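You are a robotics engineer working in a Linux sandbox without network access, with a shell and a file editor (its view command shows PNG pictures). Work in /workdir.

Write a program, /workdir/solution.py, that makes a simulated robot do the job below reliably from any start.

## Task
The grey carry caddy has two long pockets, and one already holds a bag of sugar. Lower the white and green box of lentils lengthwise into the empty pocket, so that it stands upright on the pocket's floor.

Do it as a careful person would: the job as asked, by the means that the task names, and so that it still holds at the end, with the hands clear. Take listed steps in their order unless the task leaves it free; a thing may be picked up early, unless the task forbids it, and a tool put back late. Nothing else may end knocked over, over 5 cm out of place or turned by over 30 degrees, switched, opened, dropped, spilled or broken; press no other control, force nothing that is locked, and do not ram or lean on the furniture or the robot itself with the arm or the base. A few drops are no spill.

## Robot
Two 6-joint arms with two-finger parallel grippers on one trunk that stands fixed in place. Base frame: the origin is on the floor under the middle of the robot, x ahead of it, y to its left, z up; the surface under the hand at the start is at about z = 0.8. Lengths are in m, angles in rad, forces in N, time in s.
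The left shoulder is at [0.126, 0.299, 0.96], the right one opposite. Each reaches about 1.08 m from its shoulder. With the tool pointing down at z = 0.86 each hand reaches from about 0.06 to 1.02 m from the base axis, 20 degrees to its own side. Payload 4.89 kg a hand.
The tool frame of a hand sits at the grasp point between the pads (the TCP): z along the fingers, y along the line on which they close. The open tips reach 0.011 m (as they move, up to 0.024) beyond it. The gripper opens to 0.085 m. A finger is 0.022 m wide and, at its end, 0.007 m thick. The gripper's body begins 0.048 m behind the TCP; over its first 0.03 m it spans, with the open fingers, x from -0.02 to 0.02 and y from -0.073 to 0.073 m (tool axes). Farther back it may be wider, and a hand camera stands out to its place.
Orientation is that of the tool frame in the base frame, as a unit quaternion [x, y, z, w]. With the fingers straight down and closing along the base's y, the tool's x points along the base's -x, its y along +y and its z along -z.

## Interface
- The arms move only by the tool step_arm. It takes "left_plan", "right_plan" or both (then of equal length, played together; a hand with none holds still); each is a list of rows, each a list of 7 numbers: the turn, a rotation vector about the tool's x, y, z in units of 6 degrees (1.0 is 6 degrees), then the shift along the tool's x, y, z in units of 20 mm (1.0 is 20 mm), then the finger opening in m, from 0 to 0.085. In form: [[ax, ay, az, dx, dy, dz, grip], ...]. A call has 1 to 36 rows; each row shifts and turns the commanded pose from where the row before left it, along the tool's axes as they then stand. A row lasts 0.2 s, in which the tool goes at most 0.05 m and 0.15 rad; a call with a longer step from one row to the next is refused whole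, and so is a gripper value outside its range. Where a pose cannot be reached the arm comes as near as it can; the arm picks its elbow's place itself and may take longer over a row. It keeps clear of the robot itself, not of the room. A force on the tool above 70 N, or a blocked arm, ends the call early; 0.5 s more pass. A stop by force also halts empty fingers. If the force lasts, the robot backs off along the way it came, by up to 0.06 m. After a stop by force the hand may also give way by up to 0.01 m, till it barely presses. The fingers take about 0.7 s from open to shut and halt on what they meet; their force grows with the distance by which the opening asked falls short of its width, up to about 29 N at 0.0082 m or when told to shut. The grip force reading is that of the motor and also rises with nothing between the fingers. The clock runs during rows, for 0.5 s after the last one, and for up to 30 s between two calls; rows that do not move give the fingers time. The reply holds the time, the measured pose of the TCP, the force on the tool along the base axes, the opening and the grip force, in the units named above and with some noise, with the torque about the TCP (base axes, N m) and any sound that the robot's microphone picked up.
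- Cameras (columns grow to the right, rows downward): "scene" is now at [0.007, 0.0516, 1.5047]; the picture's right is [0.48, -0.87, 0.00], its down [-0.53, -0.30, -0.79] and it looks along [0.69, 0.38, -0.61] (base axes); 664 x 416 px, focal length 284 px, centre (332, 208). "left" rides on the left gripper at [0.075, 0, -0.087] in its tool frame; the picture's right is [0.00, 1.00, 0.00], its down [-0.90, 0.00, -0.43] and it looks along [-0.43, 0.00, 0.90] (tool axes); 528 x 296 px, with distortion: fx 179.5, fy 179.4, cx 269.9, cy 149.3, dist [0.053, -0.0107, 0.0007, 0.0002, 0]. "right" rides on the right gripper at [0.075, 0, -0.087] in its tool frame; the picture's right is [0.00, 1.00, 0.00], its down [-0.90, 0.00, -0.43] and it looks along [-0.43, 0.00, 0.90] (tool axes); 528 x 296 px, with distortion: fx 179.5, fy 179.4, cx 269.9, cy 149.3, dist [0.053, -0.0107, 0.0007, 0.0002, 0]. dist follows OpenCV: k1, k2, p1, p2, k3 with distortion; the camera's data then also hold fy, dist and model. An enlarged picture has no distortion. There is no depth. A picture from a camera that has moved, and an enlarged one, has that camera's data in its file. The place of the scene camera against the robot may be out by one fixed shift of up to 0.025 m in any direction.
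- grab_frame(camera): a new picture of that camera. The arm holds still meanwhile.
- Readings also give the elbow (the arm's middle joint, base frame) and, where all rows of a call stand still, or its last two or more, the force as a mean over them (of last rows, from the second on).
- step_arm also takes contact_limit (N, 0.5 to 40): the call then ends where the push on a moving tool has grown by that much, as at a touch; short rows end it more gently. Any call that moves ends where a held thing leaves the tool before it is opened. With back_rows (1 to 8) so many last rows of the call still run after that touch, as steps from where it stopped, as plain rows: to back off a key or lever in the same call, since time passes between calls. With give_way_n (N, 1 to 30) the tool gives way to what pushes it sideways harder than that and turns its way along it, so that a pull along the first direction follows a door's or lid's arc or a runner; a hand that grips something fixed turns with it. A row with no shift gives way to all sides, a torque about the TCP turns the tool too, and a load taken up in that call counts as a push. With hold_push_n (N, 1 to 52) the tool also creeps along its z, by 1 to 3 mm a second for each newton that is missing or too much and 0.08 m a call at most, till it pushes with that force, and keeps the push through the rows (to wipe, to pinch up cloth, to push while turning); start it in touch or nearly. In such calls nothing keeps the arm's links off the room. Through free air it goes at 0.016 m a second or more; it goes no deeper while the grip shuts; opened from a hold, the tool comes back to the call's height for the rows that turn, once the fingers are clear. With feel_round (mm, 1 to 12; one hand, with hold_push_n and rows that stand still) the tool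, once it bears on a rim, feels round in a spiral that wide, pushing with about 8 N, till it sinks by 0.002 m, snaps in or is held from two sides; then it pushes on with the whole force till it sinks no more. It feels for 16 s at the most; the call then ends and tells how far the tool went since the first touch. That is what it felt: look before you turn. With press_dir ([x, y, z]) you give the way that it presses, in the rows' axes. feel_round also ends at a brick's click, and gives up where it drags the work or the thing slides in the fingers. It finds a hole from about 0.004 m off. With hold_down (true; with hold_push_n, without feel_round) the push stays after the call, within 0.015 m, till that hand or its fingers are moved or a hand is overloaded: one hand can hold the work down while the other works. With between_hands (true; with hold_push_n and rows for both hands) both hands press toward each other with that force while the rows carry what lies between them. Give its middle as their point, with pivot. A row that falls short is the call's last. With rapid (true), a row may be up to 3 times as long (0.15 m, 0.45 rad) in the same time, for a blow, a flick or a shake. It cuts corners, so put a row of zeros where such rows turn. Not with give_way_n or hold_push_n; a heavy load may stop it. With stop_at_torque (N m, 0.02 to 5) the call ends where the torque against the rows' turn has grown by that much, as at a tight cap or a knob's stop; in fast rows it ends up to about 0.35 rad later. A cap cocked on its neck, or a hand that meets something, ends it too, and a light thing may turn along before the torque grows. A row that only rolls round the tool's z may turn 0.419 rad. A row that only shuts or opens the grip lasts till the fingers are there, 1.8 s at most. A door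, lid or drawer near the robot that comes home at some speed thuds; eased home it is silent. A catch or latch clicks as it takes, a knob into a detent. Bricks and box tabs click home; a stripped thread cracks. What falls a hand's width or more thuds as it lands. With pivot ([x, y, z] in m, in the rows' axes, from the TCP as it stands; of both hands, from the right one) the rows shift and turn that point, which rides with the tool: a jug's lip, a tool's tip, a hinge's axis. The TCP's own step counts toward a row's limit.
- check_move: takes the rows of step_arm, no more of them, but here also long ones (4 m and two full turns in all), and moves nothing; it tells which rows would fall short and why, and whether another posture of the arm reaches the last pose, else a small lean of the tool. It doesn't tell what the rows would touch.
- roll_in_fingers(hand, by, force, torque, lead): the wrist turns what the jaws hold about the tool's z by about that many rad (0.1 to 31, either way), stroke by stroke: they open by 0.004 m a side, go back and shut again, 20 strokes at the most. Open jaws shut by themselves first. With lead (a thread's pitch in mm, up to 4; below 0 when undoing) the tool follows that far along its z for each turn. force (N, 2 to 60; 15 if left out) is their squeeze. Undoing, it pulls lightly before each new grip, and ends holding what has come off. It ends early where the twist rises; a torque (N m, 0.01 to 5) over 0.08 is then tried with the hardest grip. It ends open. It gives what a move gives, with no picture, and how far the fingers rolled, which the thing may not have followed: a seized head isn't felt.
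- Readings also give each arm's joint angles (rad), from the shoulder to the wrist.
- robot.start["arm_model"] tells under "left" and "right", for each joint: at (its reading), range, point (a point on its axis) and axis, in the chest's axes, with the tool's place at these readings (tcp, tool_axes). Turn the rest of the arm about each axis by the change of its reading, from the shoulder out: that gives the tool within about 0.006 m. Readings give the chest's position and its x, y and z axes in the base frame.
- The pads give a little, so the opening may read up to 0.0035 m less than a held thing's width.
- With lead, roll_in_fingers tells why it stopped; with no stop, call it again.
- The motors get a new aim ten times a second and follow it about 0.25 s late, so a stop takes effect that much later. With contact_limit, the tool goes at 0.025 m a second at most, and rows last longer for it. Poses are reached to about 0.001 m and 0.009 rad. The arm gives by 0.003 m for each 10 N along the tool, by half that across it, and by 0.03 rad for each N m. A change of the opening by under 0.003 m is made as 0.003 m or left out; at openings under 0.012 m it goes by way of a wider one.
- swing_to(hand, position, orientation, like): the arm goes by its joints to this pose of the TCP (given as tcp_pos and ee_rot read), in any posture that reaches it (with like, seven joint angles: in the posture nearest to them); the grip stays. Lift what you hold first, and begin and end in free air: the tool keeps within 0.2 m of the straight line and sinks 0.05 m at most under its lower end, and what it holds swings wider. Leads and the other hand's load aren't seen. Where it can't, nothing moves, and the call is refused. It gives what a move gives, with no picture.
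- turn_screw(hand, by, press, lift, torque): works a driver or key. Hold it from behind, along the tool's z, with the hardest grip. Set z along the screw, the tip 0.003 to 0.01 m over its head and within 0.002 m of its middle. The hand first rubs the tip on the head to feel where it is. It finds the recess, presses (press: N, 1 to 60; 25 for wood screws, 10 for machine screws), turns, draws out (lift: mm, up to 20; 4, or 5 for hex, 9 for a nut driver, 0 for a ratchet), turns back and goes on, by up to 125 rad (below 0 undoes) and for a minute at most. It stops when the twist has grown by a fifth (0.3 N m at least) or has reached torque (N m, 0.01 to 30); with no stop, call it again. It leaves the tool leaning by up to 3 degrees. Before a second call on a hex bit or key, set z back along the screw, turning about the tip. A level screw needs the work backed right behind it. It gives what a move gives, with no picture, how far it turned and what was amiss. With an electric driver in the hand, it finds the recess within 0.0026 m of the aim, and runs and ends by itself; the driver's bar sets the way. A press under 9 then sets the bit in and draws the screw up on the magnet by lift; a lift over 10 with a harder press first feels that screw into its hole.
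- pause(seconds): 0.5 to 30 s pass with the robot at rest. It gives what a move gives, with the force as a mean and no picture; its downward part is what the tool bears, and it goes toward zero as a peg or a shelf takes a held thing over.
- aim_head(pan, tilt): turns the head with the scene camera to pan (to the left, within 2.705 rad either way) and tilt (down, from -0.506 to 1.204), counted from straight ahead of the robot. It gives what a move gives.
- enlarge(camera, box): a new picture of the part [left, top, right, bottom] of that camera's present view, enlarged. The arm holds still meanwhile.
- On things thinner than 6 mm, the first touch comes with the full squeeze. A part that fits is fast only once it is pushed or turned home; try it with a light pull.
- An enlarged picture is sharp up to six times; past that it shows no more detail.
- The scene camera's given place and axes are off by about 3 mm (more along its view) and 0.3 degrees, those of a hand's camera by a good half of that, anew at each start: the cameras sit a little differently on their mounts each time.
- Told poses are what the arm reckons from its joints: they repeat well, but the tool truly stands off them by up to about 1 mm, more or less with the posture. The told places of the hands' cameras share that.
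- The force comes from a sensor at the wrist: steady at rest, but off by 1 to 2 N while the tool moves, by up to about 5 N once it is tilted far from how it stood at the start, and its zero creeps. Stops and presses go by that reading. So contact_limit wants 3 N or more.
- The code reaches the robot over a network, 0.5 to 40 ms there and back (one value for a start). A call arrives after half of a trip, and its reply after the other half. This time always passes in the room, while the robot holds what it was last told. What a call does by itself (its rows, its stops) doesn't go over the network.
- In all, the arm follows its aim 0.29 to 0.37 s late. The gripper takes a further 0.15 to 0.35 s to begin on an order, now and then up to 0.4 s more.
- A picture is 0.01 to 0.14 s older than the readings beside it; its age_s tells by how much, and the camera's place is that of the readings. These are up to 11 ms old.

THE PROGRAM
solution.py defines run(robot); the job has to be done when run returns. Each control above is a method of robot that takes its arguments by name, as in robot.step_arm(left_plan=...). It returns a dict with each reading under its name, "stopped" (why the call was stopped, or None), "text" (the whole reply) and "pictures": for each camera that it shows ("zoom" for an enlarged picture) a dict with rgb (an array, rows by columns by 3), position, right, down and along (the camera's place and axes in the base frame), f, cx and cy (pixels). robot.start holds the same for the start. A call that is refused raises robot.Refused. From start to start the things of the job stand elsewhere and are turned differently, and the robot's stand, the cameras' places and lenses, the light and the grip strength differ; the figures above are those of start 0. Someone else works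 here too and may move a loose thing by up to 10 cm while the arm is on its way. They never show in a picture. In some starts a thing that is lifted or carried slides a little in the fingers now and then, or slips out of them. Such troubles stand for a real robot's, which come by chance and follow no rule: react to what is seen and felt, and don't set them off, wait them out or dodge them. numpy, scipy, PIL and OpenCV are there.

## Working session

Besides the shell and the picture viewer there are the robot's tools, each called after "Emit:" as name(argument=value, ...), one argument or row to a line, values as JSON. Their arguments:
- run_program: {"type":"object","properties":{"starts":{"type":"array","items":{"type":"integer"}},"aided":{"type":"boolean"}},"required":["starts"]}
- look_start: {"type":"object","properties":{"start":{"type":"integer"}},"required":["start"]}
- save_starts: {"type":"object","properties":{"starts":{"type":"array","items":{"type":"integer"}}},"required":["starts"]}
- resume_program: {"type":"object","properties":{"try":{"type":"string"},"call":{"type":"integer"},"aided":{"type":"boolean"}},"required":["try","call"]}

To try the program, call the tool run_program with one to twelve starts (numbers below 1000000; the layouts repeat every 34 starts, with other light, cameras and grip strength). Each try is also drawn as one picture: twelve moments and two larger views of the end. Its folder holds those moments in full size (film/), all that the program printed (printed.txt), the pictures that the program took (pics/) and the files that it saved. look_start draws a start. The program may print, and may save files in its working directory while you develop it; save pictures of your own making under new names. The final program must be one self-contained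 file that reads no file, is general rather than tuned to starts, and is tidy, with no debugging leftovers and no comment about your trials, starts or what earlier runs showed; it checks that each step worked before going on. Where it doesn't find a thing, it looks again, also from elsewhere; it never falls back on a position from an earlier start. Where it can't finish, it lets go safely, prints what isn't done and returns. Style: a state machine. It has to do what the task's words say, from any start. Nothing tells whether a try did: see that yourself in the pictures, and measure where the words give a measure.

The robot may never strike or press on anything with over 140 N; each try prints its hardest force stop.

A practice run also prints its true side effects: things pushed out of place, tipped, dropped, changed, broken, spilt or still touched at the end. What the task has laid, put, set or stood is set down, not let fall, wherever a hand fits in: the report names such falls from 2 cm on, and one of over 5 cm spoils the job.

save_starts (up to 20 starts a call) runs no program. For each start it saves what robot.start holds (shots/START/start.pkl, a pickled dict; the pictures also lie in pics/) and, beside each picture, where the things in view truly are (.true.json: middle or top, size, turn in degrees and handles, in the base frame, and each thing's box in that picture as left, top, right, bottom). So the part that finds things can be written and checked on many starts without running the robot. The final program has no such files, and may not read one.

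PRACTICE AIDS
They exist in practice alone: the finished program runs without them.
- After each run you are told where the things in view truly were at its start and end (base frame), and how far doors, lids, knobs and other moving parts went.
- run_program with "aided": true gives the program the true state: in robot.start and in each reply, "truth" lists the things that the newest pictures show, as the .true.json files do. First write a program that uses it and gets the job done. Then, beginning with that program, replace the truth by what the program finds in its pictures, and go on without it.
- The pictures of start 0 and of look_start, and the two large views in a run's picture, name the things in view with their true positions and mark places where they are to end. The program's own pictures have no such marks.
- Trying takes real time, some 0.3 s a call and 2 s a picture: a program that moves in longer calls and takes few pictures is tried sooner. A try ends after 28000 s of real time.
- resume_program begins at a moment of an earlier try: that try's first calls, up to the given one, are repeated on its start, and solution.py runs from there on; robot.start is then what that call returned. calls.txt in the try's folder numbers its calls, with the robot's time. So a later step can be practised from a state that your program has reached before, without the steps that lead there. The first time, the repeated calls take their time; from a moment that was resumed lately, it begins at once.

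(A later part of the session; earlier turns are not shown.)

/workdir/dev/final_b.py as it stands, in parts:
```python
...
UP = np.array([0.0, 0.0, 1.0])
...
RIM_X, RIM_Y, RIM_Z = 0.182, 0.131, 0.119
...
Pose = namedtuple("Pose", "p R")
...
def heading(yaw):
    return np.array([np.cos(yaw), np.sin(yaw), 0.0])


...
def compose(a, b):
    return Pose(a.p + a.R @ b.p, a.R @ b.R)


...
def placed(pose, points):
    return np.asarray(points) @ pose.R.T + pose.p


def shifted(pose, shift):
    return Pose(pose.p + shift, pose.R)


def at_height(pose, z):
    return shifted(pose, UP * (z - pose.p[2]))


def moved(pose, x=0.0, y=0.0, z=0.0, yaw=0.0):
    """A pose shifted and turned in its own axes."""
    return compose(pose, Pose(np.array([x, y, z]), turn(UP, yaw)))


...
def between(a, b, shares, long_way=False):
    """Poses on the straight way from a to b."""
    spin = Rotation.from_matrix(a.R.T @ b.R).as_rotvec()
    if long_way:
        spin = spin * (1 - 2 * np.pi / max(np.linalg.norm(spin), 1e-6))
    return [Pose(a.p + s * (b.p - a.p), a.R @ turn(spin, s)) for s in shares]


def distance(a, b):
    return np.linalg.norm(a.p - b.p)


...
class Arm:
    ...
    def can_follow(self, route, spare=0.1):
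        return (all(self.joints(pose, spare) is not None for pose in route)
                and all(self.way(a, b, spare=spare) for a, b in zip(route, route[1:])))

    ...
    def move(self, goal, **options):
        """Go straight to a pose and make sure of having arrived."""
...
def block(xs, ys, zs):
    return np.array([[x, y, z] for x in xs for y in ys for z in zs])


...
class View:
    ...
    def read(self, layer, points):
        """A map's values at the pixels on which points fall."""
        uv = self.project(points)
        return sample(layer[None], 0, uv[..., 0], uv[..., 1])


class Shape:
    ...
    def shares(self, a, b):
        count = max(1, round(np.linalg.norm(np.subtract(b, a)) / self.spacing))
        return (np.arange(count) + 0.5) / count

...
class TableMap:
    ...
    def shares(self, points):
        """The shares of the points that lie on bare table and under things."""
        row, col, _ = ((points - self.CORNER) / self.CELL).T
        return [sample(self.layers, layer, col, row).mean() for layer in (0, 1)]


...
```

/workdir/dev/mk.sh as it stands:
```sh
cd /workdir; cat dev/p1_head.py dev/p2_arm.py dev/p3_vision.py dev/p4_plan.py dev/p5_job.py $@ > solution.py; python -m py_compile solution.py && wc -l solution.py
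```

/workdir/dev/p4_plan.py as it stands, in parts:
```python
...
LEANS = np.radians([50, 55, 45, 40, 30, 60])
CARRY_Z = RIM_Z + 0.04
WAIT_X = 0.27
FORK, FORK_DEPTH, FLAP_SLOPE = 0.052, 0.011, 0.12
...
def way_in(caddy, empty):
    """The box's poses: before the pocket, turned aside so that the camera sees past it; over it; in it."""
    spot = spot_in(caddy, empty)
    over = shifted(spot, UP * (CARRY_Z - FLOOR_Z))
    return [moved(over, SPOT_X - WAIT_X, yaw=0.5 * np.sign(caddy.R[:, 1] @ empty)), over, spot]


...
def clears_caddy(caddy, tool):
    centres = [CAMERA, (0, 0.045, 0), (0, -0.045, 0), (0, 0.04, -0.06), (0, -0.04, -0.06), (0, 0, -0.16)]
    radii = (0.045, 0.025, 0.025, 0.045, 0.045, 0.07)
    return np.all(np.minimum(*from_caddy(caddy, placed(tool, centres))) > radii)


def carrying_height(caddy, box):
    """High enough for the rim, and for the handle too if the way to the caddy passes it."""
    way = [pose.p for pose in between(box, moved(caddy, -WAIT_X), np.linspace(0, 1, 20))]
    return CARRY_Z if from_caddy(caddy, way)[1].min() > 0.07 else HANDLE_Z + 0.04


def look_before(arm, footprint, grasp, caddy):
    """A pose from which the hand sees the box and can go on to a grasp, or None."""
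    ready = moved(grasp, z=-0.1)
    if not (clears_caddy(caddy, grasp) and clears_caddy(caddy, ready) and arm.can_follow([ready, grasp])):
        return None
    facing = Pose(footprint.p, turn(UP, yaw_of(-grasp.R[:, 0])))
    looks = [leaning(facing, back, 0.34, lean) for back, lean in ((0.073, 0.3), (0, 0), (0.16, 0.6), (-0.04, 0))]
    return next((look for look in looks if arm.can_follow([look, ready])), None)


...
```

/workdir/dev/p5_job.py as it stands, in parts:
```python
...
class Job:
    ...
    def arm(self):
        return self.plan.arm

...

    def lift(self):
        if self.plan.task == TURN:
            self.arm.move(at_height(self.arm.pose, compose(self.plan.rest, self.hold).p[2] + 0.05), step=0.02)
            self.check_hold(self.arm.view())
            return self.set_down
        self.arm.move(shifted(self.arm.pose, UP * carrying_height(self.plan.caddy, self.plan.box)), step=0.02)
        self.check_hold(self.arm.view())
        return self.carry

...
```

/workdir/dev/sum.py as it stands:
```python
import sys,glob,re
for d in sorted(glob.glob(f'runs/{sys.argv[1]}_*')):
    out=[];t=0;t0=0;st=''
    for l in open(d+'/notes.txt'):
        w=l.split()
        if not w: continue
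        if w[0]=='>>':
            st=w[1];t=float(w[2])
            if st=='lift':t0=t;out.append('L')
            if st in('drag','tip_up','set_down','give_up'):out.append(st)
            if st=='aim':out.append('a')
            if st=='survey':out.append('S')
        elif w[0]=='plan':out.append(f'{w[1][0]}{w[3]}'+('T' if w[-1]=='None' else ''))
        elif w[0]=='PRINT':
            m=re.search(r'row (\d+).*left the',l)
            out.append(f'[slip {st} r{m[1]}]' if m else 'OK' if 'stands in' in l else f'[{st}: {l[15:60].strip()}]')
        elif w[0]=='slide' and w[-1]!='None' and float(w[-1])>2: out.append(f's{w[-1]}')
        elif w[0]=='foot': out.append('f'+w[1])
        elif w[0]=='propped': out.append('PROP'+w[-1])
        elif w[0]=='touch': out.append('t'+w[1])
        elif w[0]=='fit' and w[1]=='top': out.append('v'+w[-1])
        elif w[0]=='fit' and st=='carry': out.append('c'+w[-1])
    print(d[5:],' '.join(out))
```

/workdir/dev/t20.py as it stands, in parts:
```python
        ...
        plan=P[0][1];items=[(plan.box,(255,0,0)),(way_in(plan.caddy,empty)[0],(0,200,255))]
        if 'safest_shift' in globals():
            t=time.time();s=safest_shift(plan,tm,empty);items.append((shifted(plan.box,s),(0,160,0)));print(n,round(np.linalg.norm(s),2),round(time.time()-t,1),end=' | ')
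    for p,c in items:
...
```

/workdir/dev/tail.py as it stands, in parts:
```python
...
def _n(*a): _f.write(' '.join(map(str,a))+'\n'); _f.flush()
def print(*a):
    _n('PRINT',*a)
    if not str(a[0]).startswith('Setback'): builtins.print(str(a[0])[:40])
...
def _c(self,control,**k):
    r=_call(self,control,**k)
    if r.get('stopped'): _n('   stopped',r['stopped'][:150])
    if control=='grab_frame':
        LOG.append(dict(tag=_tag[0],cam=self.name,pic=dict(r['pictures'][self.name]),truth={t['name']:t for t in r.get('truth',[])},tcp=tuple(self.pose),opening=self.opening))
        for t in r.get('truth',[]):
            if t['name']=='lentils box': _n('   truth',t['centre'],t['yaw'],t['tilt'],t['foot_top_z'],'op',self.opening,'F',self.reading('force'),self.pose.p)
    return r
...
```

```bash
cd /workdir; ls shots | tr '\n' ' '; ls shots/1 shots/1/pics; python - <<'E'
import json,glob,numpy as np
names={}
for n in range(34):
    T={}
    for f in glob.glob(f'shots/{n}/**/*.true.json',recursive=True):
        d=json.load(open(f))
        d=d if isinstance(d,list) else d.get('things',d)
        for t in d: T[t['name']]=t
    if not T: continue
    b=T.get('lentils box')
    if not b: print(n,'no box',list(T));continue
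    out=[]
    for k,t in T.items():
        if k in('lentils box',) or 'centre' not in t: continue
        dd=np.hypot(*(np.array(t['centre'])-b['centre'])[:2])
        names.setdefault(k,t.get('size'))
        if dd<0.4 and 'sugar' not in k: out.append(f"{k}:{dd:.2f}")
    print(n,np.round(b['centre'][:2],2),' '.join(out))
print(names)
E
```

```text
0 1 10 11 12 125 13 14 15 16 17 18 19 2 20 21 22 23 24 25 26 27 28 29 3 30 31 32 33 34 35 4 49 5 57 6 68 7 8 83 9 91 shots/1:
pics
start.pkl

shots/1/pics:
000_left.json
000_left.png
000_left.true.json
000_right.json
000_right.png
000_right.true.json
000_scene.json
000_scene.png
000_scene.true.json
0 [0.4  0.35] carry caddy:0.36 sponge:0.28 cutlery drawer:0.16 trivet:0.33
1 [ 0.58 -0.19] cereal bowl:0.28 tumbler:0.35 trivet:0.27 sponge:0.29 cutlery drawer:0.14
2 [0.73 0.01] carry caddy:0.28 trivet:0.29
3 [ 0.48 -0.25] cereal bowl:0.27 tumbler:0.28 kitchen timer dial:0.39 trivet:0.35 kitchen timer:0.39
4 [ 0.56 -0.17] cereal bowl:0.30 tumbler:0.36 trivet:0.29 sponge:0.31
5 [ 0.46 -0.21] trivet:0.35 cereal bowl:0.32 sponge:0.37 tumbler:0.35 cutlery drawer:0.22
6 [ 0.59 -0.07] cereal bowl:0.37 trivet:0.33 sponge:0.31 cutlery drawer:0.17
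7 [ 0.54 -0.09] cereal bowl:0.38 trivet:0.34 sponge:0.32 cutlery drawer:0.18
8 [ 0.46 -0.08] cereal bowl:0.38 trivet:0.38 sponge:0.37 cutlery drawer:0.23
9 [ 0.52 -0.26] cereal bowl:0.23 tumbler:0.26 kitchen timer dial:0.36 kitchen timer:0.36 trivet:0.31
10 [ 0.36 -0.29] cereal bowl:0.32 tumbler:0.29 cutlery drawer:0.34
11 [0.67 0.03] trivet:0.30 sponge:0.20 cutlery drawer:0.15 carry caddy:0.26
12 [0.71 0.05] carry caddy:0.26 trivet:0.28 sponge:0.18 cutlery drawer:0.13
13 [ 0.57 -0.16] cereal bowl:0.27 trivet:0.24 sponge:0.26 tumbler:0.35 cutlery drawer:0.11
14 [ 0.48 -0.36] cereal bowl:0.19 lid:0.38 tumbler:0.17 kitchen timer dial:0.28 food box:0.38 trivet:0.36 kitchen timer:0.28 cutlery drawer:0.32
15 [0.39 0.12] tumbler:0.34 cereal bowl:0.34
16 [ 0.61 -0.29] cereal bowl:0.18 tumbler:0.26 trivet:0.22
17 [ 0.66 -0.22] cereal bowl:0.24 tumbler:0.34 trivet:0.18 sponge:0.22
18 [ 0.41 -0.21] cereal bowl:0.35 trivet:0.40 tumbler:0.36
19 [ 0.56 -0.26] cereal bowl:0.22 tumbler:0.27 kitchen timer dial:0.36 kitchen timer:0.36 trivet:0.27
20 [ 0.59 -0.19] cereal bowl:0.25 tumbler:0.31 trivet:0.28 kitchen timer dial:0.40 kitchen timer:0.40 sponge:0.32 cutlery drawer:0.17
21 [ 0.62 -0.31] tumbler:0.26 cereal bowl:0.19 kitchen timer dial:0.34 kitchen timer:0.34
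22 [ 0.53 -0.07] trivet:0.36 carry caddy:0.39 sponge:0.31 cutlery drawer:0.18
23 [ 0.44 -0.18] cereal bowl:0.29 trivet:0.36 tumbler:0.31 sponge:0.39 cutlery drawer:0.24
24 [ 0.67 -0.08] carry caddy:0.34 trivet:0.30
25 [0.52 0.03] tumbler:0.18 cereal bowl:0.21 trivet:0.37 cutlery drawer:0.32
26 [ 0.55 -0.2 ] cereal bowl:0.26 tumbler:0.30 kitchen timer dial:0.40 trivet:0.32 kitchen timer:0.40
27 [ 0.56 -0.13] cereal bowl:0.29 trivet:0.26 tumbler:0.37 sponge:0.28 cutlery drawer:0.13
28 [0.38 0.36] carry caddy:0.36 sponge:0.29
29 [ 0.68 -0.1 ] cereal bowl:0.32 trivet:0.23 carry caddy:0.39
30 [0.44 0.4 ] carry caddy:0.31 sponge:0.22 trivet:0.30
31 [ 0.45 -0.21] cereal bowl:0.26 tumbler:0.28 trivet:0.34
32 [ 0.45 -0.22] cereal bowl:0.26 tumbler:0.27 kitchen timer dial:0.38 kitchen timer:0.38 trivet:0.35
33 [ 0.55 -0.05] trivet:0.36 sponge:0.33 cutlery drawer:0.19
{'bag of sugar': [0.091, 0.064, 0.138], 'carry caddy': [0.36, 0.26, 0.21], 'sponge': None, 'cutlery drawer': None, 'trivet': [0.18, 0.18, 0.018], 'steel pan lid': [0.164, 0.164, 0.035], 'tumbler': [0.08, 0.078, 0.092], 'cereal bowl': [0.15, 0.148, 0.068], 'kitchen timer dial': None, 'lid': [0.17, 0.098, 0.017], 'kitchen timer': [0.062, 0.062, 0.034], 'food box': [0.162, 0.09, 0.061], 'pasta bowl': [0.23, 0.226, 0.045], 'serving spoon': [0.268, 0.057, 0.021], 'spoon rest': [0.218, 0.095, 0.028], 'broad wooden spoon': [0.316, 0.057, 0.016]}
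```

```bash
cd /workdir; python - <<'E'
import sys; sys.path.insert(0,'dev'); from sub import sub
sub('dev/p4_plan.py',
("CARRY_Z = RIM_Z + 0.04\n","LOW_Z, CARRY_Z = 0.025, RIM_Z + 0.04\n"),
('''def look_before(arm''','''def place_to_raise(plan, table, empty):
    """The place on the box's way to the caddy that has the most bare table round it, and can be reached low."""
    waiting = way_in(plan.caddy, empty)[0]
    foot = block(np.linspace(-0.07, 0.07, 8), np.linspace(-0.04, 0.04, 5), [0])
    round_it = [radius * heading(yaw) for radius in (0.1, 0.15, 0.2) for yaw in np.arange(24) * np.pi / 12]
    places = [plan.box]
    for place in between(plan.box, at_height(waiting, plan.box.p[2]), np.linspace(0, 1, 21)[1:]):
        place = Pose(place.p, plan.box.R)
        low, high = (compose(shifted(place, UP * z), plan.hold) for z in (LOW_Z, carrying_height(plan.caddy, place)))
        if (table.shares(placed(place, foot))[0] < 0.99 or not clears_caddy(plan.caddy, low)
                or not plan.arm.can_follow([low, high, compose(waiting, plan.hold)])):
            break
        places.append(place)
    return max(places, key=lambda place: table.shares(placed(place, round_it))[0] - 0.2 * distance(place, plan.box))


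def look_before(arm'''))
sub('dev/t20.py',("if 'safest_shift' in globals():","if 'place_to_raise' in globals():"),
("s=safest_shift(plan,tm,empty);","s=place_to_raise(plan,tm,empty).p-plan.box.p;"))
E
python dev/t20.py
```

```text
[0, 1, 2, 3, 4, 5, 6, 7, 8, 9, 10, 11, 12, 13, 14, 15, 16, 17, 18, 19, 20, 21, 22, 24, 28, 29, 30, 33]
0 0.07 0.0 | 1 0.06 0.0 | 2 0.02 0.1 | 3 0.06 0.0 | 4 0.05 0.0 | 5 0.1 0.0 | 6 0.1 0.0 | 7 0.09 0.0 | 8 0.14 0.0 | 9 0.08 0.0 | 10 0.21 0.0 | 11 0.04 0.0 | 12 0.0 0.0 | 13 0.03 0.0 | 14 0.1 0.0 | 15 0.19 0.1 | 16 0.0 0.0 | 17 0.0 0.0 | 18 0.13 0.0 | 19 0.0 0.0 | 20 0.06 0.0 | 21 0.03 0.0 | 22 0.09 0.0 | 24 0.02 0.0 | 28 0.09 0.0 | 29 0.02 0.0 | 30 0.02 0.0 | 33 0.11 0.0 | 
```

View /workdir/pics/a.png

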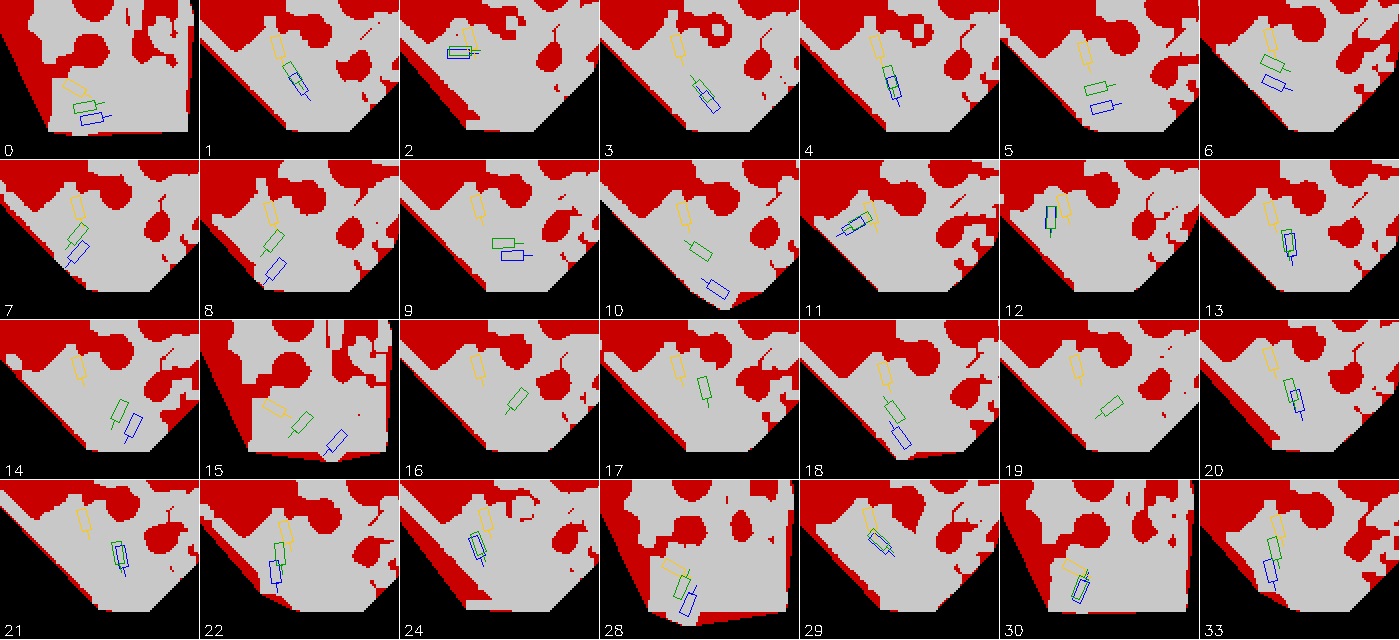

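```bash
cd /workdir; python - <<'E'
import re
s=open('dev/p4_plan.py').read()
a=s.index('def place_to_raise');b=s.index('def look_before')
s=s[:a]+'''def place_to_raise(plan, table, empty):
    """The place with the most bare table round it to which the box can be carried low, nearer to the caddy."""
    waiting = way_in(plan.caddy, empty)[0]
    foot = block(np.linspace(-0.07, 0.07, 8), np.linspace(-0.04, 0.04, 5), [0])
    round_it = [radius * heading(yaw) for radius in (0.1, 0.15, 0.2) for yaw in np.arange(24) * np.pi / 12]
    places = [moved(plan.box, *shift) for shift in block(np.linspace(-0.2, 0.2, 11), np.linspace(-0.2, 0.2, 11), [0])]
    places.sort(key=lambda place: 0.4 * distance(place, plan.box) - table.shares(placed(place, round_it))[0])
    for place in places:
        swept = np.vstack([placed(pose, foot) for pose in between(plan.box, place, np.linspace(0, 1, 6))])
        route = [shifted(plan.box, UP * LOW_Z), shifted(place, UP * LOW_Z),
                 shifted(place, UP * carrying_height(plan.caddy, place)), waiting]
        route = [compose(pose, plan.hold) for pose in route]
        if (distance(place, waiting) <= distance(plan.box, waiting) and table.shares(swept)[0] > 0.99
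                and clears_caddy(plan.caddy, route[1]) and plan.arm.can_follow(route)):
            return place
    return plan.box


'''+s[b:]
open('dev/p4_plan.py','w').write(s)
E
python dev/t20.py
```

```text
[0, 1, 2, 3, 4, 5, 6, 7, 8, 9, 10, 11, 12, 13, 14, 15, 16, 17, 18, 19, 20, 21, 22, 24, 28, 29, 30, 33]
0 0.11 0.0 | 1 0.0 0.0 | 2 0.08 0.0 | 3 0.06 0.0 | 4 0.06 0.0 | 5 0.09 0.0 | 6 0.11 0.0 | 7 0.13 0.0 | 8 0.12 0.0 | 9 0.04 0.0 | 10 0.14 0.0 | 11 0.11 0.0 | 12 0.08 0.0 | 13 0.0 0.0 | 14 0.09 0.0 | 15 0.11 0.0 | 16 0.06 0.0 | 17 0.04 0.0 | 18 0.11 0.0 | 19 0.0 0.0 | 20 0.0 0.0 | 21 0.04 0.0 | 22 0.12 0.0 | 24 0.08 0.0 | 28 0.13 0.0 | 29 0.0 0.0 | 30 0.09 0.0 | 33 0.13 0.0 | 
```

View /workdir/pics/a.png

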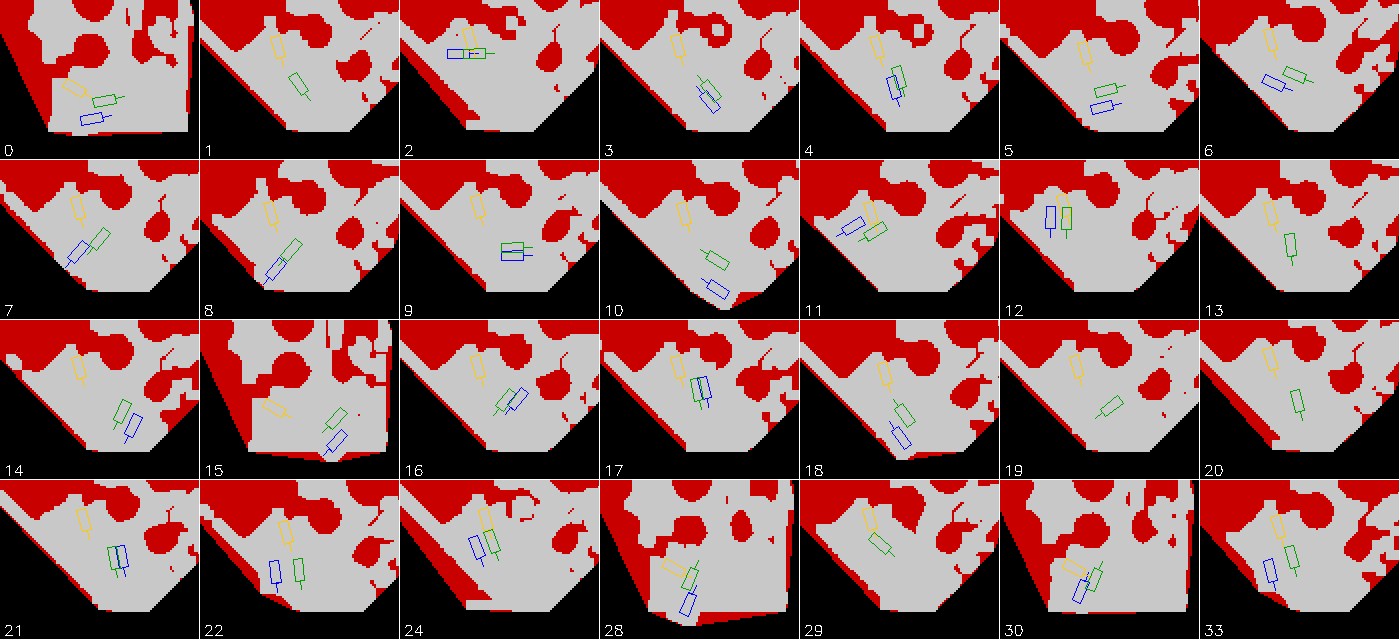

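```bash
cd /workdir; python - <<'E'
import sys; sys.path.insert(0,'dev'); from sub import sub
s=open('dev/p4_plan.py').read()
a=s.index('def place_to_raise');b=s.index('def look_before')
s=s[:a]+'''def place_to_raise(plan, table, empty):
    """Where to raise the box: a place nearer the caddy, reached over bare table, far from edges and things."""
    start, waiting = plan.rest, way_in(plan.caddy, empty)[0]
    foot = block(np.linspace(-0.07, 0.07, 8), np.linspace(-0.04, 0.04, 5), [0])
    around = [radius * heading(yaw) for radius in (0.1, 0.15, 0.2) for yaw in np.arange(24) * np.pi / 12]
    places = [moved(start, *shift) for shift in block(np.linspace(-0.2, 0.2, 11), np.linspace(-0.2, 0.2, 11), [0])]
    places.sort(key=lambda place: 0.4 * distance(place, start) - table.shares(placed(place, around))[0])
    for place in places:
        swept = np.vstack([placed(pose, foot) for pose in between(start, place, np.linspace(0, 1, 6))])
        high = shifted(place, UP * carrying_height(plan.caddy, place))
        route = [compose(pose, plan.hold)
                 for pose in (shifted(start, UP * LOW_Z), shifted(place, UP * LOW_Z), high, waiting)]
        if (distance(place, waiting) <= distance(start, waiting) and table.shares(swept)[0] > 0.99
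                and clears_caddy(plan.caddy, route[1]) and plan.arm.can_follow(route)):
            return place
    return start


'''+s[b:]
open('dev/p4_plan.py','w').write(s)
sub('dev/p5_job.py',
('''    def lift(self):
''','''    def lift(self):
        """Lift the box. For the caddy, it stays low until there is table all round it."""
'''),
('''        self.arm.move(shifted(self.arm.pose, UP * carrying_height(self.plan.caddy, self.plan.box)), step=0.02)
''','''        grasp, place = self.arm.pose, place_to_raise(self.plan, self.table, self.empty)
        shift, self.plan = place.p - self.plan.rest.p, self.plan._replace(rest=place)
        for offset in (UP * LOW_Z, shift + UP * LOW_Z, shift + UP * carrying_height(self.plan.caddy, place)):
            self.arm.move(shifted(grasp, offset), step=0.02)
'''))
sub('dev/tail.py',("if r.get('stopped'): _n('   stopped',r['stopped'][:150])","if r.get('stopped'): _n('   stopped',r['stopped'][:150],'z',round(self.pose.p[2],3),'op',self.opening)"))
E
sh dev/mk.sh dev/tail.py
```

```text
1264 solution.py
```

Emit:
run_program(
  starts=[212,211,214,185,188,192,198,203,204,215,200,206],
)

```text
start 212: the program ran to its end; ended at 104 s after 52 calls; force stops 0; side effects: none; picture: runs/036_start212/film.png
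truly, at the start (base frame, m): lentils box middle [0.455, -0.081, 0.885], turned -42.0 degrees; cereal bowl middle [0.608, -0.424, 0.834], turned -135.0 degrees; bag of sugar middle [0.835, 0.225, 0.873], turned -135.0 degrees; trivet middle [0.795, -0.244, 0.809], turned -135.0 degrees; tumbler middle [0.47, -0.491, 0.846], turned -135.0 degrees; sponge middle [0.827, -0.092, 0.816]; carry caddy middle [0.877, 0.184, 0.905], turned -135.0 degrees; cutlery drawer middle [0.679, -0.114, 0.685], slid to 0.0 (shut 0.0, open 0.33)
truly, at the end (base frame, m): lentils box middle [0.864, 0.075, 0.889], turned 45.0 degrees; sponge middle [0.827, -0.092, 0.816]
truly, parts that move: cutlery drawer slides from 0 (shut) to 330 (open) mm: 0 at the start, 0 to 0 on the way, 0 at the end; small plate knob turns from 0 (shut) to -250 (open) degrees: -0 at the start, -0 to -0 on the way, -0 at the end
The box of lentils stands in the pocket.

start 211: the program ran to its end; ended at 64 s after 33 calls; force stops 0; side effects: none; picture: runs/036_start211/film.png
truly, at the start (base frame, m): lentils box middle [0.544, -0.093, 0.885], turned 139.0 degrees; cereal bowl middle [0.643, -0.46, 0.834], turned -135.0 degrees; trivet middle [0.831, -0.279, 0.809], turned -135.0 degrees; bag of sugar middle [0.871, 0.19, 0.873], turned -135.0 degrees; tumbler middle [0.506, -0.527, 0.846], turned -135.0 degrees; sponge middle [0.863, -0.127, 0.816]
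truly, at the end (base frame, m): lentils box middle [0.9, 0.036, 0.889], turned -136.0 degrees; sponge middle [0.863, -0.127, 0.816]
truly, parts that move: cutlery drawer slides from 0 (shut) to 330 (open) mm: 0 at the start, 0 to 0 on the way, 0 at the end; small plate knob turns from 0 (shut) to -250 (open) degrees: -0 at the start, -0 to -0 on the way, -0 at the end
The box of lentils stands in the pocket.

start 214: the program ran to its end; ended at 70 s after 33 calls; force stops 0; side effects: none; picture: runs/036_start214/film.png
truly, at the start (base frame, m): lentils box middle [0.357, -0.29, 0.885], turned 46.0 degrees; cereal bowl middle [0.608, -0.495, 0.834], turned -135.0 degrees; bag of sugar middle [0.835, 0.155, 0.873], turned -135.0 degrees; tumbler middle [0.47, -0.562, 0.846], turned -135.0 degrees; trivet middle [0.795, -0.315, 0.809], turned -135.0 degrees; carry caddy middle [0.877, 0.113, 0.905], turned -135.0 degrees; kitchen timer dial middle [0.559, -0.658, 0.848], turned to 0.0 degrees (shut 0.0, open 355.0); kitchen timer middle [0.559, -0.658, 0.817], turned -135.0 degrees; sponge middle [0.827, -0.163, 0.816]; lid middle [0.728, -0.658, 0.859], turned -45.0 degrees
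truly, at the end (base frame, m): lentils box middle [0.863, 0.004, 0.889], turned -134.0 degrees; sponge middle [0.827, -0.163, 0.816]
truly, parts that move: kitchen timer dial turns from 0 (shut) to 355 (open) degrees: 0 at the start, 0 to 0 on the way, 0 at the end; cutlery drawer slides from 0 (shut) to 330 (open) mm: 0 at the start, 0 to 0 on the way, 0 at the end; small plate knob turns from 0 (shut) to -250 (open) degrees: -0 at the start, -0 to -0 on the way, -0 at the end
The box of lentils stands in the pocket.

start 185: the program ran to its end; ended at 68 s after 33 calls; force stops 0; side effects: none; picture: runs/036_start185/film.png
truly, at the start (base frame, m): lentils box middle [0.394, 0.117, 0.885], turned 136.0 degrees; bag of sugar middle [0.432, 0.7, 0.873], turned -90.0 degrees; carry caddy middle [0.49, 0.7, 0.905], turned -90.0 degrees; tumbler middle [0.68, -0.065, 0.846], turned -90.0 degrees; cereal bowl middle [0.73, 0.08, 0.834], turned -90.0 degrees; sponge middle [0.65, 0.47, 0.816]; kitchen timer dial middle [0.81, -0.07, 0.848], turned to 0.0 degrees (shut 0.0, open 355.0)
truly, at the end (base frame, m): lentils box middle [0.557, 0.61, 0.889], turned -89.0 degrees; sponge middle [0.65, 0.47, 0.816]
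truly, parts that move: kitchen timer dial turns from 0 (shut) to 355 (open) degrees: 0 at the start, 0 to 0 on the way, 0 at the end; cutlery drawer slides from 0 (shut) to 330 (open) mm: 0 at the start, 0 to 0 on the way, 0 at the end; small plate knob turns from 0 (shut) to -250 (open) degrees: -0 at the start, -0 to -0 on the way, -0 at the end
The box of lentils stands in the pocket.

start 188: the program ran to its end; ended at 155 s after 83 calls; force stops 0; side effects: none; picture: runs/036_start188/film.png
truly, at the start (base frame, m): lentils box middle [0.41, -0.209, 0.885], turned -143.0 degrees; cereal bowl middle [0.608, -0.495, 0.834], turned -135.0 degrees; tumbler middle [0.47, -0.562, 0.846], turned -135.0 degrees; kitchen timer dial middle [0.559, -0.658, 0.848], turned to 0.0 degrees (shut 0.0, open 355.0); lid middle [0.728, -0.658, 0.859], turned -45.0 degrees; trivet middle [0.795, -0.315, 0.809], turned -135.0 degrees; bag of sugar middle [0.835, 0.155, 0.873], turned -135.0 degrees; kitchen timer middle [0.559, -0.658, 0.817], turned -135.0 degrees; food box middle [0.728, -0.658, 0.83], turned -45.0 degrees; carry caddy middle [0.877, 0.113, 0.905], turned -135.0 degrees; pasta bowl middle [0.94, -0.502, 0.822], turned -135.0 degrees; sponge middle [0.827, -0.163, 0.816]; serving spoon middle [0.841, -0.622, 0.811], turned -45.0 degrees
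truly, at the end (base frame, m): lentils box middle [0.863, 0.004, 0.889], turned -135.0 degrees; sponge middle [0.827, -0.163, 0.816]
truly, parts that move: kitchen timer dial turns from 0 (shut) to 355 (open) degrees: 0 at the start, 0 to 0 on the way, 0 at the end; cutlery drawer slides from 0 (shut) to 330 (open) mm: 0 at the start, 0 to 0 on the way, 0 at the end; small plate knob turns from 0 (shut) to -250 (open) degrees: -0 at the start, -0 to -0 on the way, -0 at the end
The box of lentils stands in the pocket.

start 192: the program ran to its end; ended at 62 s after 33 calls; force stops 0; side effects: none; picture: runs/036_start192/film.png
truly, at the start (base frame, m): lentils box middle [0.533, -0.072, 0.885], turned -173.0 degrees; cereal bowl middle [0.608, -0.495, 0.834], turned -135.0 degrees; trivet middle [0.796, -0.315, 0.809], turned -135.0 degrees; tumbler middle [0.47, -0.562, 0.846], turned -135.0 degrees; sponge middle [0.827, -0.162, 0.816]; cutlery drawer middle [0.679, -0.184, 0.685], slid to 0.0 (shut 0.0, open 0.33); kitchen timer dial middle [0.559, -0.658, 0.848], turned to 0.0 degrees (shut 0.0, open 355.0); lid middle [0.728, -0.657, 0.859], turned -45.0 degrees; kitchen timer middle [0.559, -0.658, 0.817], turned -135.0 degrees; food box middle [0.728, -0.657, 0.83], turned -45.0 degrees; bag of sugar middle [0.835, 0.155, 0.873], turned -135.0 degrees; pasta bowl middle [0.941, -0.502, 0.822], turned -135.0 degrees
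truly, at the end (base frame, m): lentils box middle [0.864, -0.004, 0.889], turned -135.0 degrees; sponge middle [0.827, -0.162, 0.816]
truly, parts that move: cutlery drawer slides from 0 (shut) to 330 (open) mm: 0 at the start, 0 to 0 on the way, 0 at the end; kitchen timer dial turns from 0 (shut) to 355 (open) degrees: 0 at the start, 0 to 0 on the way, 0 at the end; small plate knob turns from 0 (shut) to -250 (open) degrees: -0 at the start, -0 to -0 on the way, -0 at the end
The box of lentils stands in the pocket.

start 198: the program ran to its end; ended at 108 s after 57 calls; force stops 0; side effects: none; picture: runs/036_start198/film.png
truly, at the start (base frame, m): lentils box middle [0.378, 0.363, 0.885], turned 156.0 degrees; tumbler middle [0.68, -0.065, 0.846], turned -90.0 degrees; cereal bowl middle [0.73, 0.08, 0.834], turned -90.0 degrees; kitchen timer dial middle [0.81, -0.07, 0.848], turned to 0.0 degrees (shut 0.0, open 355.0); kitchen timer middle [0.81, -0.07, 0.817], turned -90.0 degrees; bag of sugar middle [0.432, 0.7, 0.873], turned -90.0 degrees; carry caddy middle [0.49, 0.7, 0.905], turned -90.0 degrees; sponge middle [0.65, 0.47, 0.816]; lid middle [0.93, 0.05, 0.859], turned 0.0 degrees; food box middle [0.93, 0.05, 0.83], turned 0.0 degrees; trivet middle [0.735, 0.34, 0.809], turned -90.0 degrees
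truly, at the end (base frame, m): lentils box middle [0.559, 0.613, 0.889], turned 90.0 degrees; sponge middle [0.65, 0.47, 0.816]
truly, parts that move: kitchen timer dial turns from 0 (shut) to 355 (open) degrees: 0 at the start, 0 to 0 on the way, 0 at the end; cutlery drawer slides from 0 (shut) to 330 (open) mm: 0 at the start, 0 to 0 on the way, 0 at the end; small plate knob turns from 0 (shut) to -250 (open) degrees: -0 at the start, -0 to -0 on the way, -0 at the end
The box of lentils stands in the pocket.

start 203: the program ran to its end; ended at 63 s after 33 calls; force stops 0; side effects: none; picture: runs/036_start203/film.png
truly, at the start (base frame, m): lentils box middle [0.547, -0.05, 0.885], turned 15.0 degrees; caddy top [0.954, 0.107, 0.804], turned -135.0 degrees; bag of sugar middle [0.871, 0.19, 0.873], turned -135.0 degrees; cereal bowl middle [0.644, -0.459, 0.834], turned -135.0 degrees; trivet middle [0.831, -0.279, 0.809], turned -135.0 degrees; carry caddy middle [0.912, 0.149, 0.905], turned -135.0 degrees; sponge middle [0.863, -0.127, 0.816]; tumbler middle [0.506, -0.527, 0.846], turned -135.0 degrees; cutlery drawer middle [0.715, -0.149, 0.685], slid to 0.0 (shut 0.0, open 0.33)
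truly, at the end (base frame, m): lentils box middle [0.901, 0.036, 0.889], turned 44.0 degrees; sponge middle [0.863, -0.127, 0.816]
truly, parts that move: cutlery drawer slides from 0 (shut) to 330 (open) mm: 0 at the start, 0 to 0 on the way, 0 at the end; small plate knob turns from 0 (shut) to -250 (open) degrees: -0 at the start, -0 to -0 on the way, -0 at the end
The box of lentils stands in the pocket.

start 204: the program ran to its end; ended at 65 s after 33 calls; force stops 0; side effects: none; picture: runs/036_start204/film.png
truly, at the start (base frame, m): lentils box middle [0.404, 0.346, 0.885], turned 99.0 degrees; bag of sugar middle [0.432, 0.7, 0.873], turned -90.0 degrees; carry caddy middle [0.49, 0.7, 0.905], turned -90.0 degrees; tumbler middle [0.68, -0.065, 0.846], turned -90.0 degrees; cereal bowl middle [0.73, 0.08, 0.834], turned -90.0 degrees; kitchen timer dial middle [0.81, -0.07, 0.848], turned to 0.0 degrees (shut 0.0, open 355.0); kitchen timer middle [0.81, -0.07, 0.817], turned -90.0 degrees; sponge middle [0.65, 0.47, 0.816]; broad wooden spoon middle [0.739, 0.78, 0.973], turned -117.0 degrees; lid middle [0.93, 0.05, 0.859], turned 0.0 degrees; steel pan lid middle [0.76, 0.668, 0.817], turned -90.0 degrees
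truly, at the end (base frame, m): lentils box middle [0.562, 0.617, 0.889], turned 91.0 degrees; sponge middle [0.65, 0.47, 0.816]
truly, parts that move: kitchen timer dial turns from 0 (shut) to 355 (open) degrees: 0 at the start, 0 to 0 on the way, 0 at the end; cutlery drawer slides from 0 (shut) to 330 (open) mm: 0 at the start, 0 to 0 on the way, 0 at the end; small plate knob turns from 0 (shut) to -250 (open) degrees: -0 at the start, -0 to -0 on the way, -0 at the end
The box of lentils stands in the pocket.

start 215: the program ran to its end; ended at 67 s after 33 calls; force stops 0; side effects: none; picture: runs/036_start215/film.png
truly, at the start (base frame, m): lentils box middle [0.667, 0.032, 0.885], turned -57.0 degrees; caddy top [0.918, 0.142, 0.804], turned -135.0 degrees; bag of sugar middle [0.835, 0.225, 0.873], turned -135.0 degrees; cereal bowl middle [0.608, -0.424, 0.834], turned -135.0 degrees; carry caddy middle [0.877, 0.184, 0.905], turned -135.0 degrees; trivet middle [0.795, -0.244, 0.809], turned -135.0 degrees; tumbler middle [0.47, -0.491, 0.846], turned -135.0 degrees; sponge middle [0.827, -0.092, 0.816]; cutlery drawer middle [0.679, -0.114, 0.685], slid to 0.0 (shut 0.0, open 0.33); kitchen timer dial middle [0.559, -0.587, 0.848], turned to 0.0 degrees (shut 0.0, open 355.0)
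truly, at the end (base frame, m): lentils box middle [0.869, 0.068, 0.889], turned 44.0 degrees; caddy top [0.918, 0.142, 0.804], turned -135.0 degrees; sponge middle [0.827, -0.092, 0.816]
truly, parts that move: cutlery drawer slides from 0 (shut) to 330 (open) mm: 0 at the start, 0 to 0 on the way, 0 at the end; kitchen timer dial turns from 0 (shut) to 355 (open) degrees: 0 at the start, 0 to 0 on the way, 0 at the end; small plate knob turns from 0 (shut) to -250 (open) degrees: -0 at the start, -0 to -0 on the way, -0 at the end
The box of lentils stands in the pocket.

start 200: the program ran to its end; ended at 104 s after 51 calls; force stops 0; side effects: none; picture: runs/036_start200/film.png
truly, at the start (base frame, m): lentils box middle [0.444, 0.396, 0.885], turned 157.0 degrees; bag of sugar middle [0.432, 0.7, 0.873], turned -90.0 degrees; carry caddy middle [0.49, 0.7, 0.905], turned -90.0 degrees; tumbler middle [0.68, -0.065, 0.846], turned -90.0 degrees; sponge middle [0.65, 0.47, 0.816]; cereal bowl middle [0.73, 0.08, 0.834], turned -90.0 degrees; kitchen timer dial middle [0.81, -0.07, 0.848], turned to 0.0 degrees (shut 0.0, open 355.0)
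truly, at the end (base frame, m): lentils box middle [0.562, 0.613, 0.889], turned 90.0 degrees; sponge middle [0.65, 0.47, 0.816]
truly, parts that move: kitchen timer dial turns from 0 (shut) to 355 (open) degrees: 0 at the start, 0 to 0 on the way, 0 at the end; cutlery drawer slides from 0 (shut) to 330 (open) mm: 0 at the start, 0 to 0 on the way, 0 at the end; small plate knob turns from 0 (shut) to -250 (open) degrees: -0 at the start, -0 to -0 on the way, -0 at the end
The box of lentils stands in the pocket.

start 206: the program ran to its end; ended at 63 s after 33 calls; force stops 0; side effects: none; picture: runs/036_start206/film.png
truly, at the start (base frame, m): lentils box middle [0.726, 0.008, 0.885], turned -88.0 degrees; bag of sugar middle [0.906, 0.225, 0.873], turned -135.0 degrees; cereal bowl middle [0.679, -0.424, 0.834], turned -135.0 degrees; carry caddy middle [0.948, 0.184, 0.905], turned -135.0 degrees; tumbler middle [0.541, -0.491, 0.846], turned -135.0 degrees
truly, at the end (base frame, m): lentils box middle [0.935, 0.072, 0.889], turned -135.0 degrees; sponge middle [0.898, -0.092, 0.816]
truly, parts that move: cutlery drawer slides from 0 (shut) to 330 (open) mm: 0 at the start, 0 to 0 on the way, 0 at the end; small plate knob turns from 0 (shut) to -250 (open) degrees: -0 at the start, -0 to -0 on the way, -0 at the end
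The box of lentils stands in the pocket.
```

```bash
cd /workdir; python dev/sum.py 036; for s in 212 188 198 200; do echo == $s; grep -E "stopped|PRINT|fit box [UBS].*0\.[5-9]|plan|>> lift" runs/036_start$s/notes.txt | cut -c1-190; done
```

```text
036_start185 S l30 a L c0.44 t0.1 v0.46 OK
036_start188 S l55 a L [slip lift r9] S r50 a a L [slip lift r6] S r45 a a L c0.42 s4.9 t-0.0 v0.33 OK
036_start192 S r50 a L c0.37 t1.1 v0.41 OK
036_start198 S l50 a L s4.3 [lift: the box has slid too far in the fingers.] set_down t4.2 l45 a L c0.41 s3.4 t0.2 v0.4 OK
036_start200 S l50 a L [slip lift r6] S l50 a L c0.43 s3.4 t0.5 v0.43 OK
036_start203 S r50 a L c0.39 t0.1 v0.39 OK
036_start204 S l50 a L c0.41 t0.2 v0.45 OK
036_start206 S r50 a L c0.35 t-0.3 v0.34 OK
036_start211 S r50 a L s5.2 c0.39 s5.2 t3.5 v0.32 OK
036_start212 S l50 a L [slip lift r5] S l50 a L c0.42 s4.9 t0.4 v0.46 OK
036_start214 S r50 a L c0.42 t1.0 v0.39 OK
036_start215 S l50 a L c0.4 t0.4 v0.43 OK
== 212
   fit box U (0.4558,-0.0807,0.8000,-221.7) 0.98
   fit box B (0.6179,-0.4878,0.8000,-111.9) 0.31
   fit box S (0.4357,-0.0658,0.8000,-219.0) 0.15
   plan left lean 50 (0.4558,-0.0807,0.8000,-41.7) rest (0.4558,-0.0807,0.8000,-41.7) caddy (0.8777,0.1862,0.8000,44.7)
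   fit box U (0.4570,-0.0824,0.8000,-220.8) 0.57
   fit box U (0.4550,-0.0824,0.8000,-222.2) 0.56
>> lift 34.2 left op 0.0476
   stopped stopped in row 5 (left hand): the held thing left the tool; the commanded pose is now the measured one z 1.03 op 0.0
PRINT Setback: stopped in row 5 (left hand): the held thing left the tool; the commanded pose is now the measured one.
   fit box U (0.5302,-0.1438,0.8000,-220.4) 0.96
   fit box B (0.6208,-0.4870,0.8000,-112.1) 0.33
   fit box S (0.9047,-0.4391,0.8000,-126.2) 0.16
   plan left lean 50 (0.5302,-0.1438,0.8000,-40.4) rest (0.5302,-0.1438,0.8000,-40.4) caddy (0.8777,0.1862,0.8000,44.7)
   fit box U (0.5313,-0.1458,0.8000,-219.9) 0.58
   fit box U (0.5317,-0.1462,0.8000,-219.9) 0.56
>> lift 72.4 left op 0.0472
   stopped stopped in row 11 (left hand): the force on the tool changed by as much as was asked; the commanded pose now lies on the row's line, as far along as t z 0.947 op 0.0472
PRINT The box of lentils stands in the pocket.
== 188
   fit box U (0.4098,-0.2058,0.8000,37.0) 0.89
   fit box B (0.6264,-0.5424,0.8000,-106.4) 0.23
   fit box S (0.9011,-0.4788,0.8000,-150.0) 0.27
   plan left lean 55 (0.4098,-0.2058,0.8000,-143.0) rest (0.4098,-0.2058,0.8000,-143.0) caddy (0.8762,0.1142,0.8000,44.6)
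   fit box U (0.4128,-0.2082,0.8000,37.5) 0.55
   fit box U (0.4109,-0.2074,0.8000,35.6) 0.68
>> lift 42.0 left op 0.0476
   stopped stopped in row 9 (left hand): the held thing left the tool; the commanded pose is now the measured one z 1.097 op 0.0281
PRINT Setback: stopped in row 9 (left hand): the held thing left the tool; the commanded pose is now the measured one.
   fit box U (0.5424,-0.2229,0.8000,40.8) 0.99
   fit box B (0.9283,-0.5113,0.8000,-143.6) 0.23
   fit box S (0.9021,-0.4784,0.8000,-150.5) 0.28
   plan right lean 50 (0.5424,-0.2229,0.8000,40.8) rest (0.5424,-0.2229,0.8000,40.8) caddy (0.8762,0.1142,0.8000,44.6)
   fit box U (0.5418,-0.2248,0.8000,41.7) 0.41
   fit box U (0.4013,-0.3536,0.8000,45.0) 0.14
   fit box U (0.5421,-0.2241,0.8000,42.2) 0.41
>> lift 84.5 right op 0.0476
   stopped stopped in row 6 (right hand): the held thing left the tool; the commanded pose is now the measured one z 1.04 op 0.0004
PRINT Setback: stopped in row 6 (right hand): the held thing left the tool; the commanded pose is now the measured one.
   fit box U (0.5179,-0.2413,0.8000,43.5) 0.98
   fit box B (1.0228,-0.0901,0.8000,-253.2) 0.22
   fit box S (0.9033,-0.4815,0.8000,-150.0) 0.27
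   plan right lean 45 (0.5179,-0.2413,0.8000,43.5) rest (0.5179,-0.2413,0.8000,43.5) caddy (0.8762,0.1142,0.8000,44.6)
   fit box U (0.5171,-0.2420,0.8000,43.6) 0.42
   fit box U (0.3913,-0.3634,0.8000,45.3) 0.19
   fit box U (0.5161,-0.2419,0.8000,44.4) 0.43
>> lift 124.5 right op 0.0476
   stopped stopped in row 11 (right hand): the force on the tool changed by as much as was asked; the commanded pose now lies on the row's line, as far along as  z 0.944 op 0.0472
PRINT The box of lentils stands in the pocket.
== 198
   fit box U (0.3758,0.3595,0.8000,-204.2) 0.55
   fit box B (1.0240,0.3292,0.8000,-225.4) 0.24
   fit box S (0.4390,0.7015,0.8000,-95.2) 0.26
   plan left lean 50 (0.3758,0.3595,0.8000,-204.2) rest (0.3758,0.3595,0.8000,-204.2) caddy (0.4900,0.7003,0.8000,89.7)
   fit box U (0.3764,0.3603,0.8000,-202.5) 0.47
   fit box U (0.3769,0.3614,0.8000,-203.4) 0.55
>> lift 33.1 left op 0.0476
PRINT Setback: the box has slid too far in the fingers.
   stopped stopped in row 9 (left hand): the force on the tool changed by as much as was asked; the commanded pose now lies on the row's line, as far along as th z 0.972 op 0.0476
   stopped stopped in row 3 (left hand): the force on the tool changed by as much as was asked; the commanded pose now lies on the row's line, as far along as th z 0.969 op 0.0476
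   stopped stopped in row 2 (left hand): the force on the tool changed by as much as was asked; the commanded pose now lies on the row's line, as far along as th z 0.967 op 0.0476
   plan left lean 45 (0.4503,0.3297,0.8000,-202.5) rest (0.4503,0.3297,0.8000,-202.5) caddy (0.4900,0.7003,0.8000,89.7)
   fit box U (0.4486,0.3336,0.8000,-206.3) 0.51
   fit box U (0.4466,0.3309,0.8000,-202.5) 0.56
>> lift 74.5 left op 0.0476
   stopped stopped in row 11 (left hand): the force on the tool changed by as much as was asked; the commanded pose now lies on the row's line, as far along as t z 0.945 op 0.0476
PRINT The box of lentils stands in the pocket.
== 200
   fit box U (0.4448,0.4013,0.8000,-202.5) 0.53
   fit box B (0.7355,0.6638,0.8000,-191.3) 0.22
   fit box S (0.4250,0.7103,0.8000,-92.7) 0.27
   plan left lean 50 (0.4448,0.4013,0.8000,-202.5) rest (0.4448,0.4013,0.8000,-202.5) caddy (0.4910,0.7042,0.8000,89.9)
   fit box U (0.4447,0.4002,0.8000,-204.3) 0.54
   fit box U (0.4448,0.3991,0.8000,-203.4) 0.48
>> lift 33.4 left op 0.0472
   stopped stopped in row 6 (left hand): the held thing left the tool; the commanded pose is now the measured one z 1.049 op 0.0
PRINT Setback: stopped in row 6 (left hand): the held thing left the tool; the commanded pose is now the measured one.
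   fit box U (0.5148,0.3297,0.8000,-205.2) 0.82
   fit box B (1.0127,0.3544,0.8000,-45.0) 0.21
   fit box S (0.4245,0.7099,0.8000,-92.7) 0.27
   plan left lean 50 (0.5148,0.3297,0.8000,-205.2) rest (0.5148,0.3297,0.8000,-205.2) caddy (0.4910,0.7042,0.8000,89.9)
   fit box U (0.5157,0.3309,0.8000,-207.2) 0.54
   fit box U (0.5165,0.3293,0.8000,-206.3) 0.47
>> lift 72.6 left op 0.0472
   stopped stopped in row 11 (left hand): the force on the tool changed by as much as was asked; the commanded pose now lies on the row's line, as far along as t z 0.946 op 0.0472
PRINT The box of lentils stands in the pocket.
```

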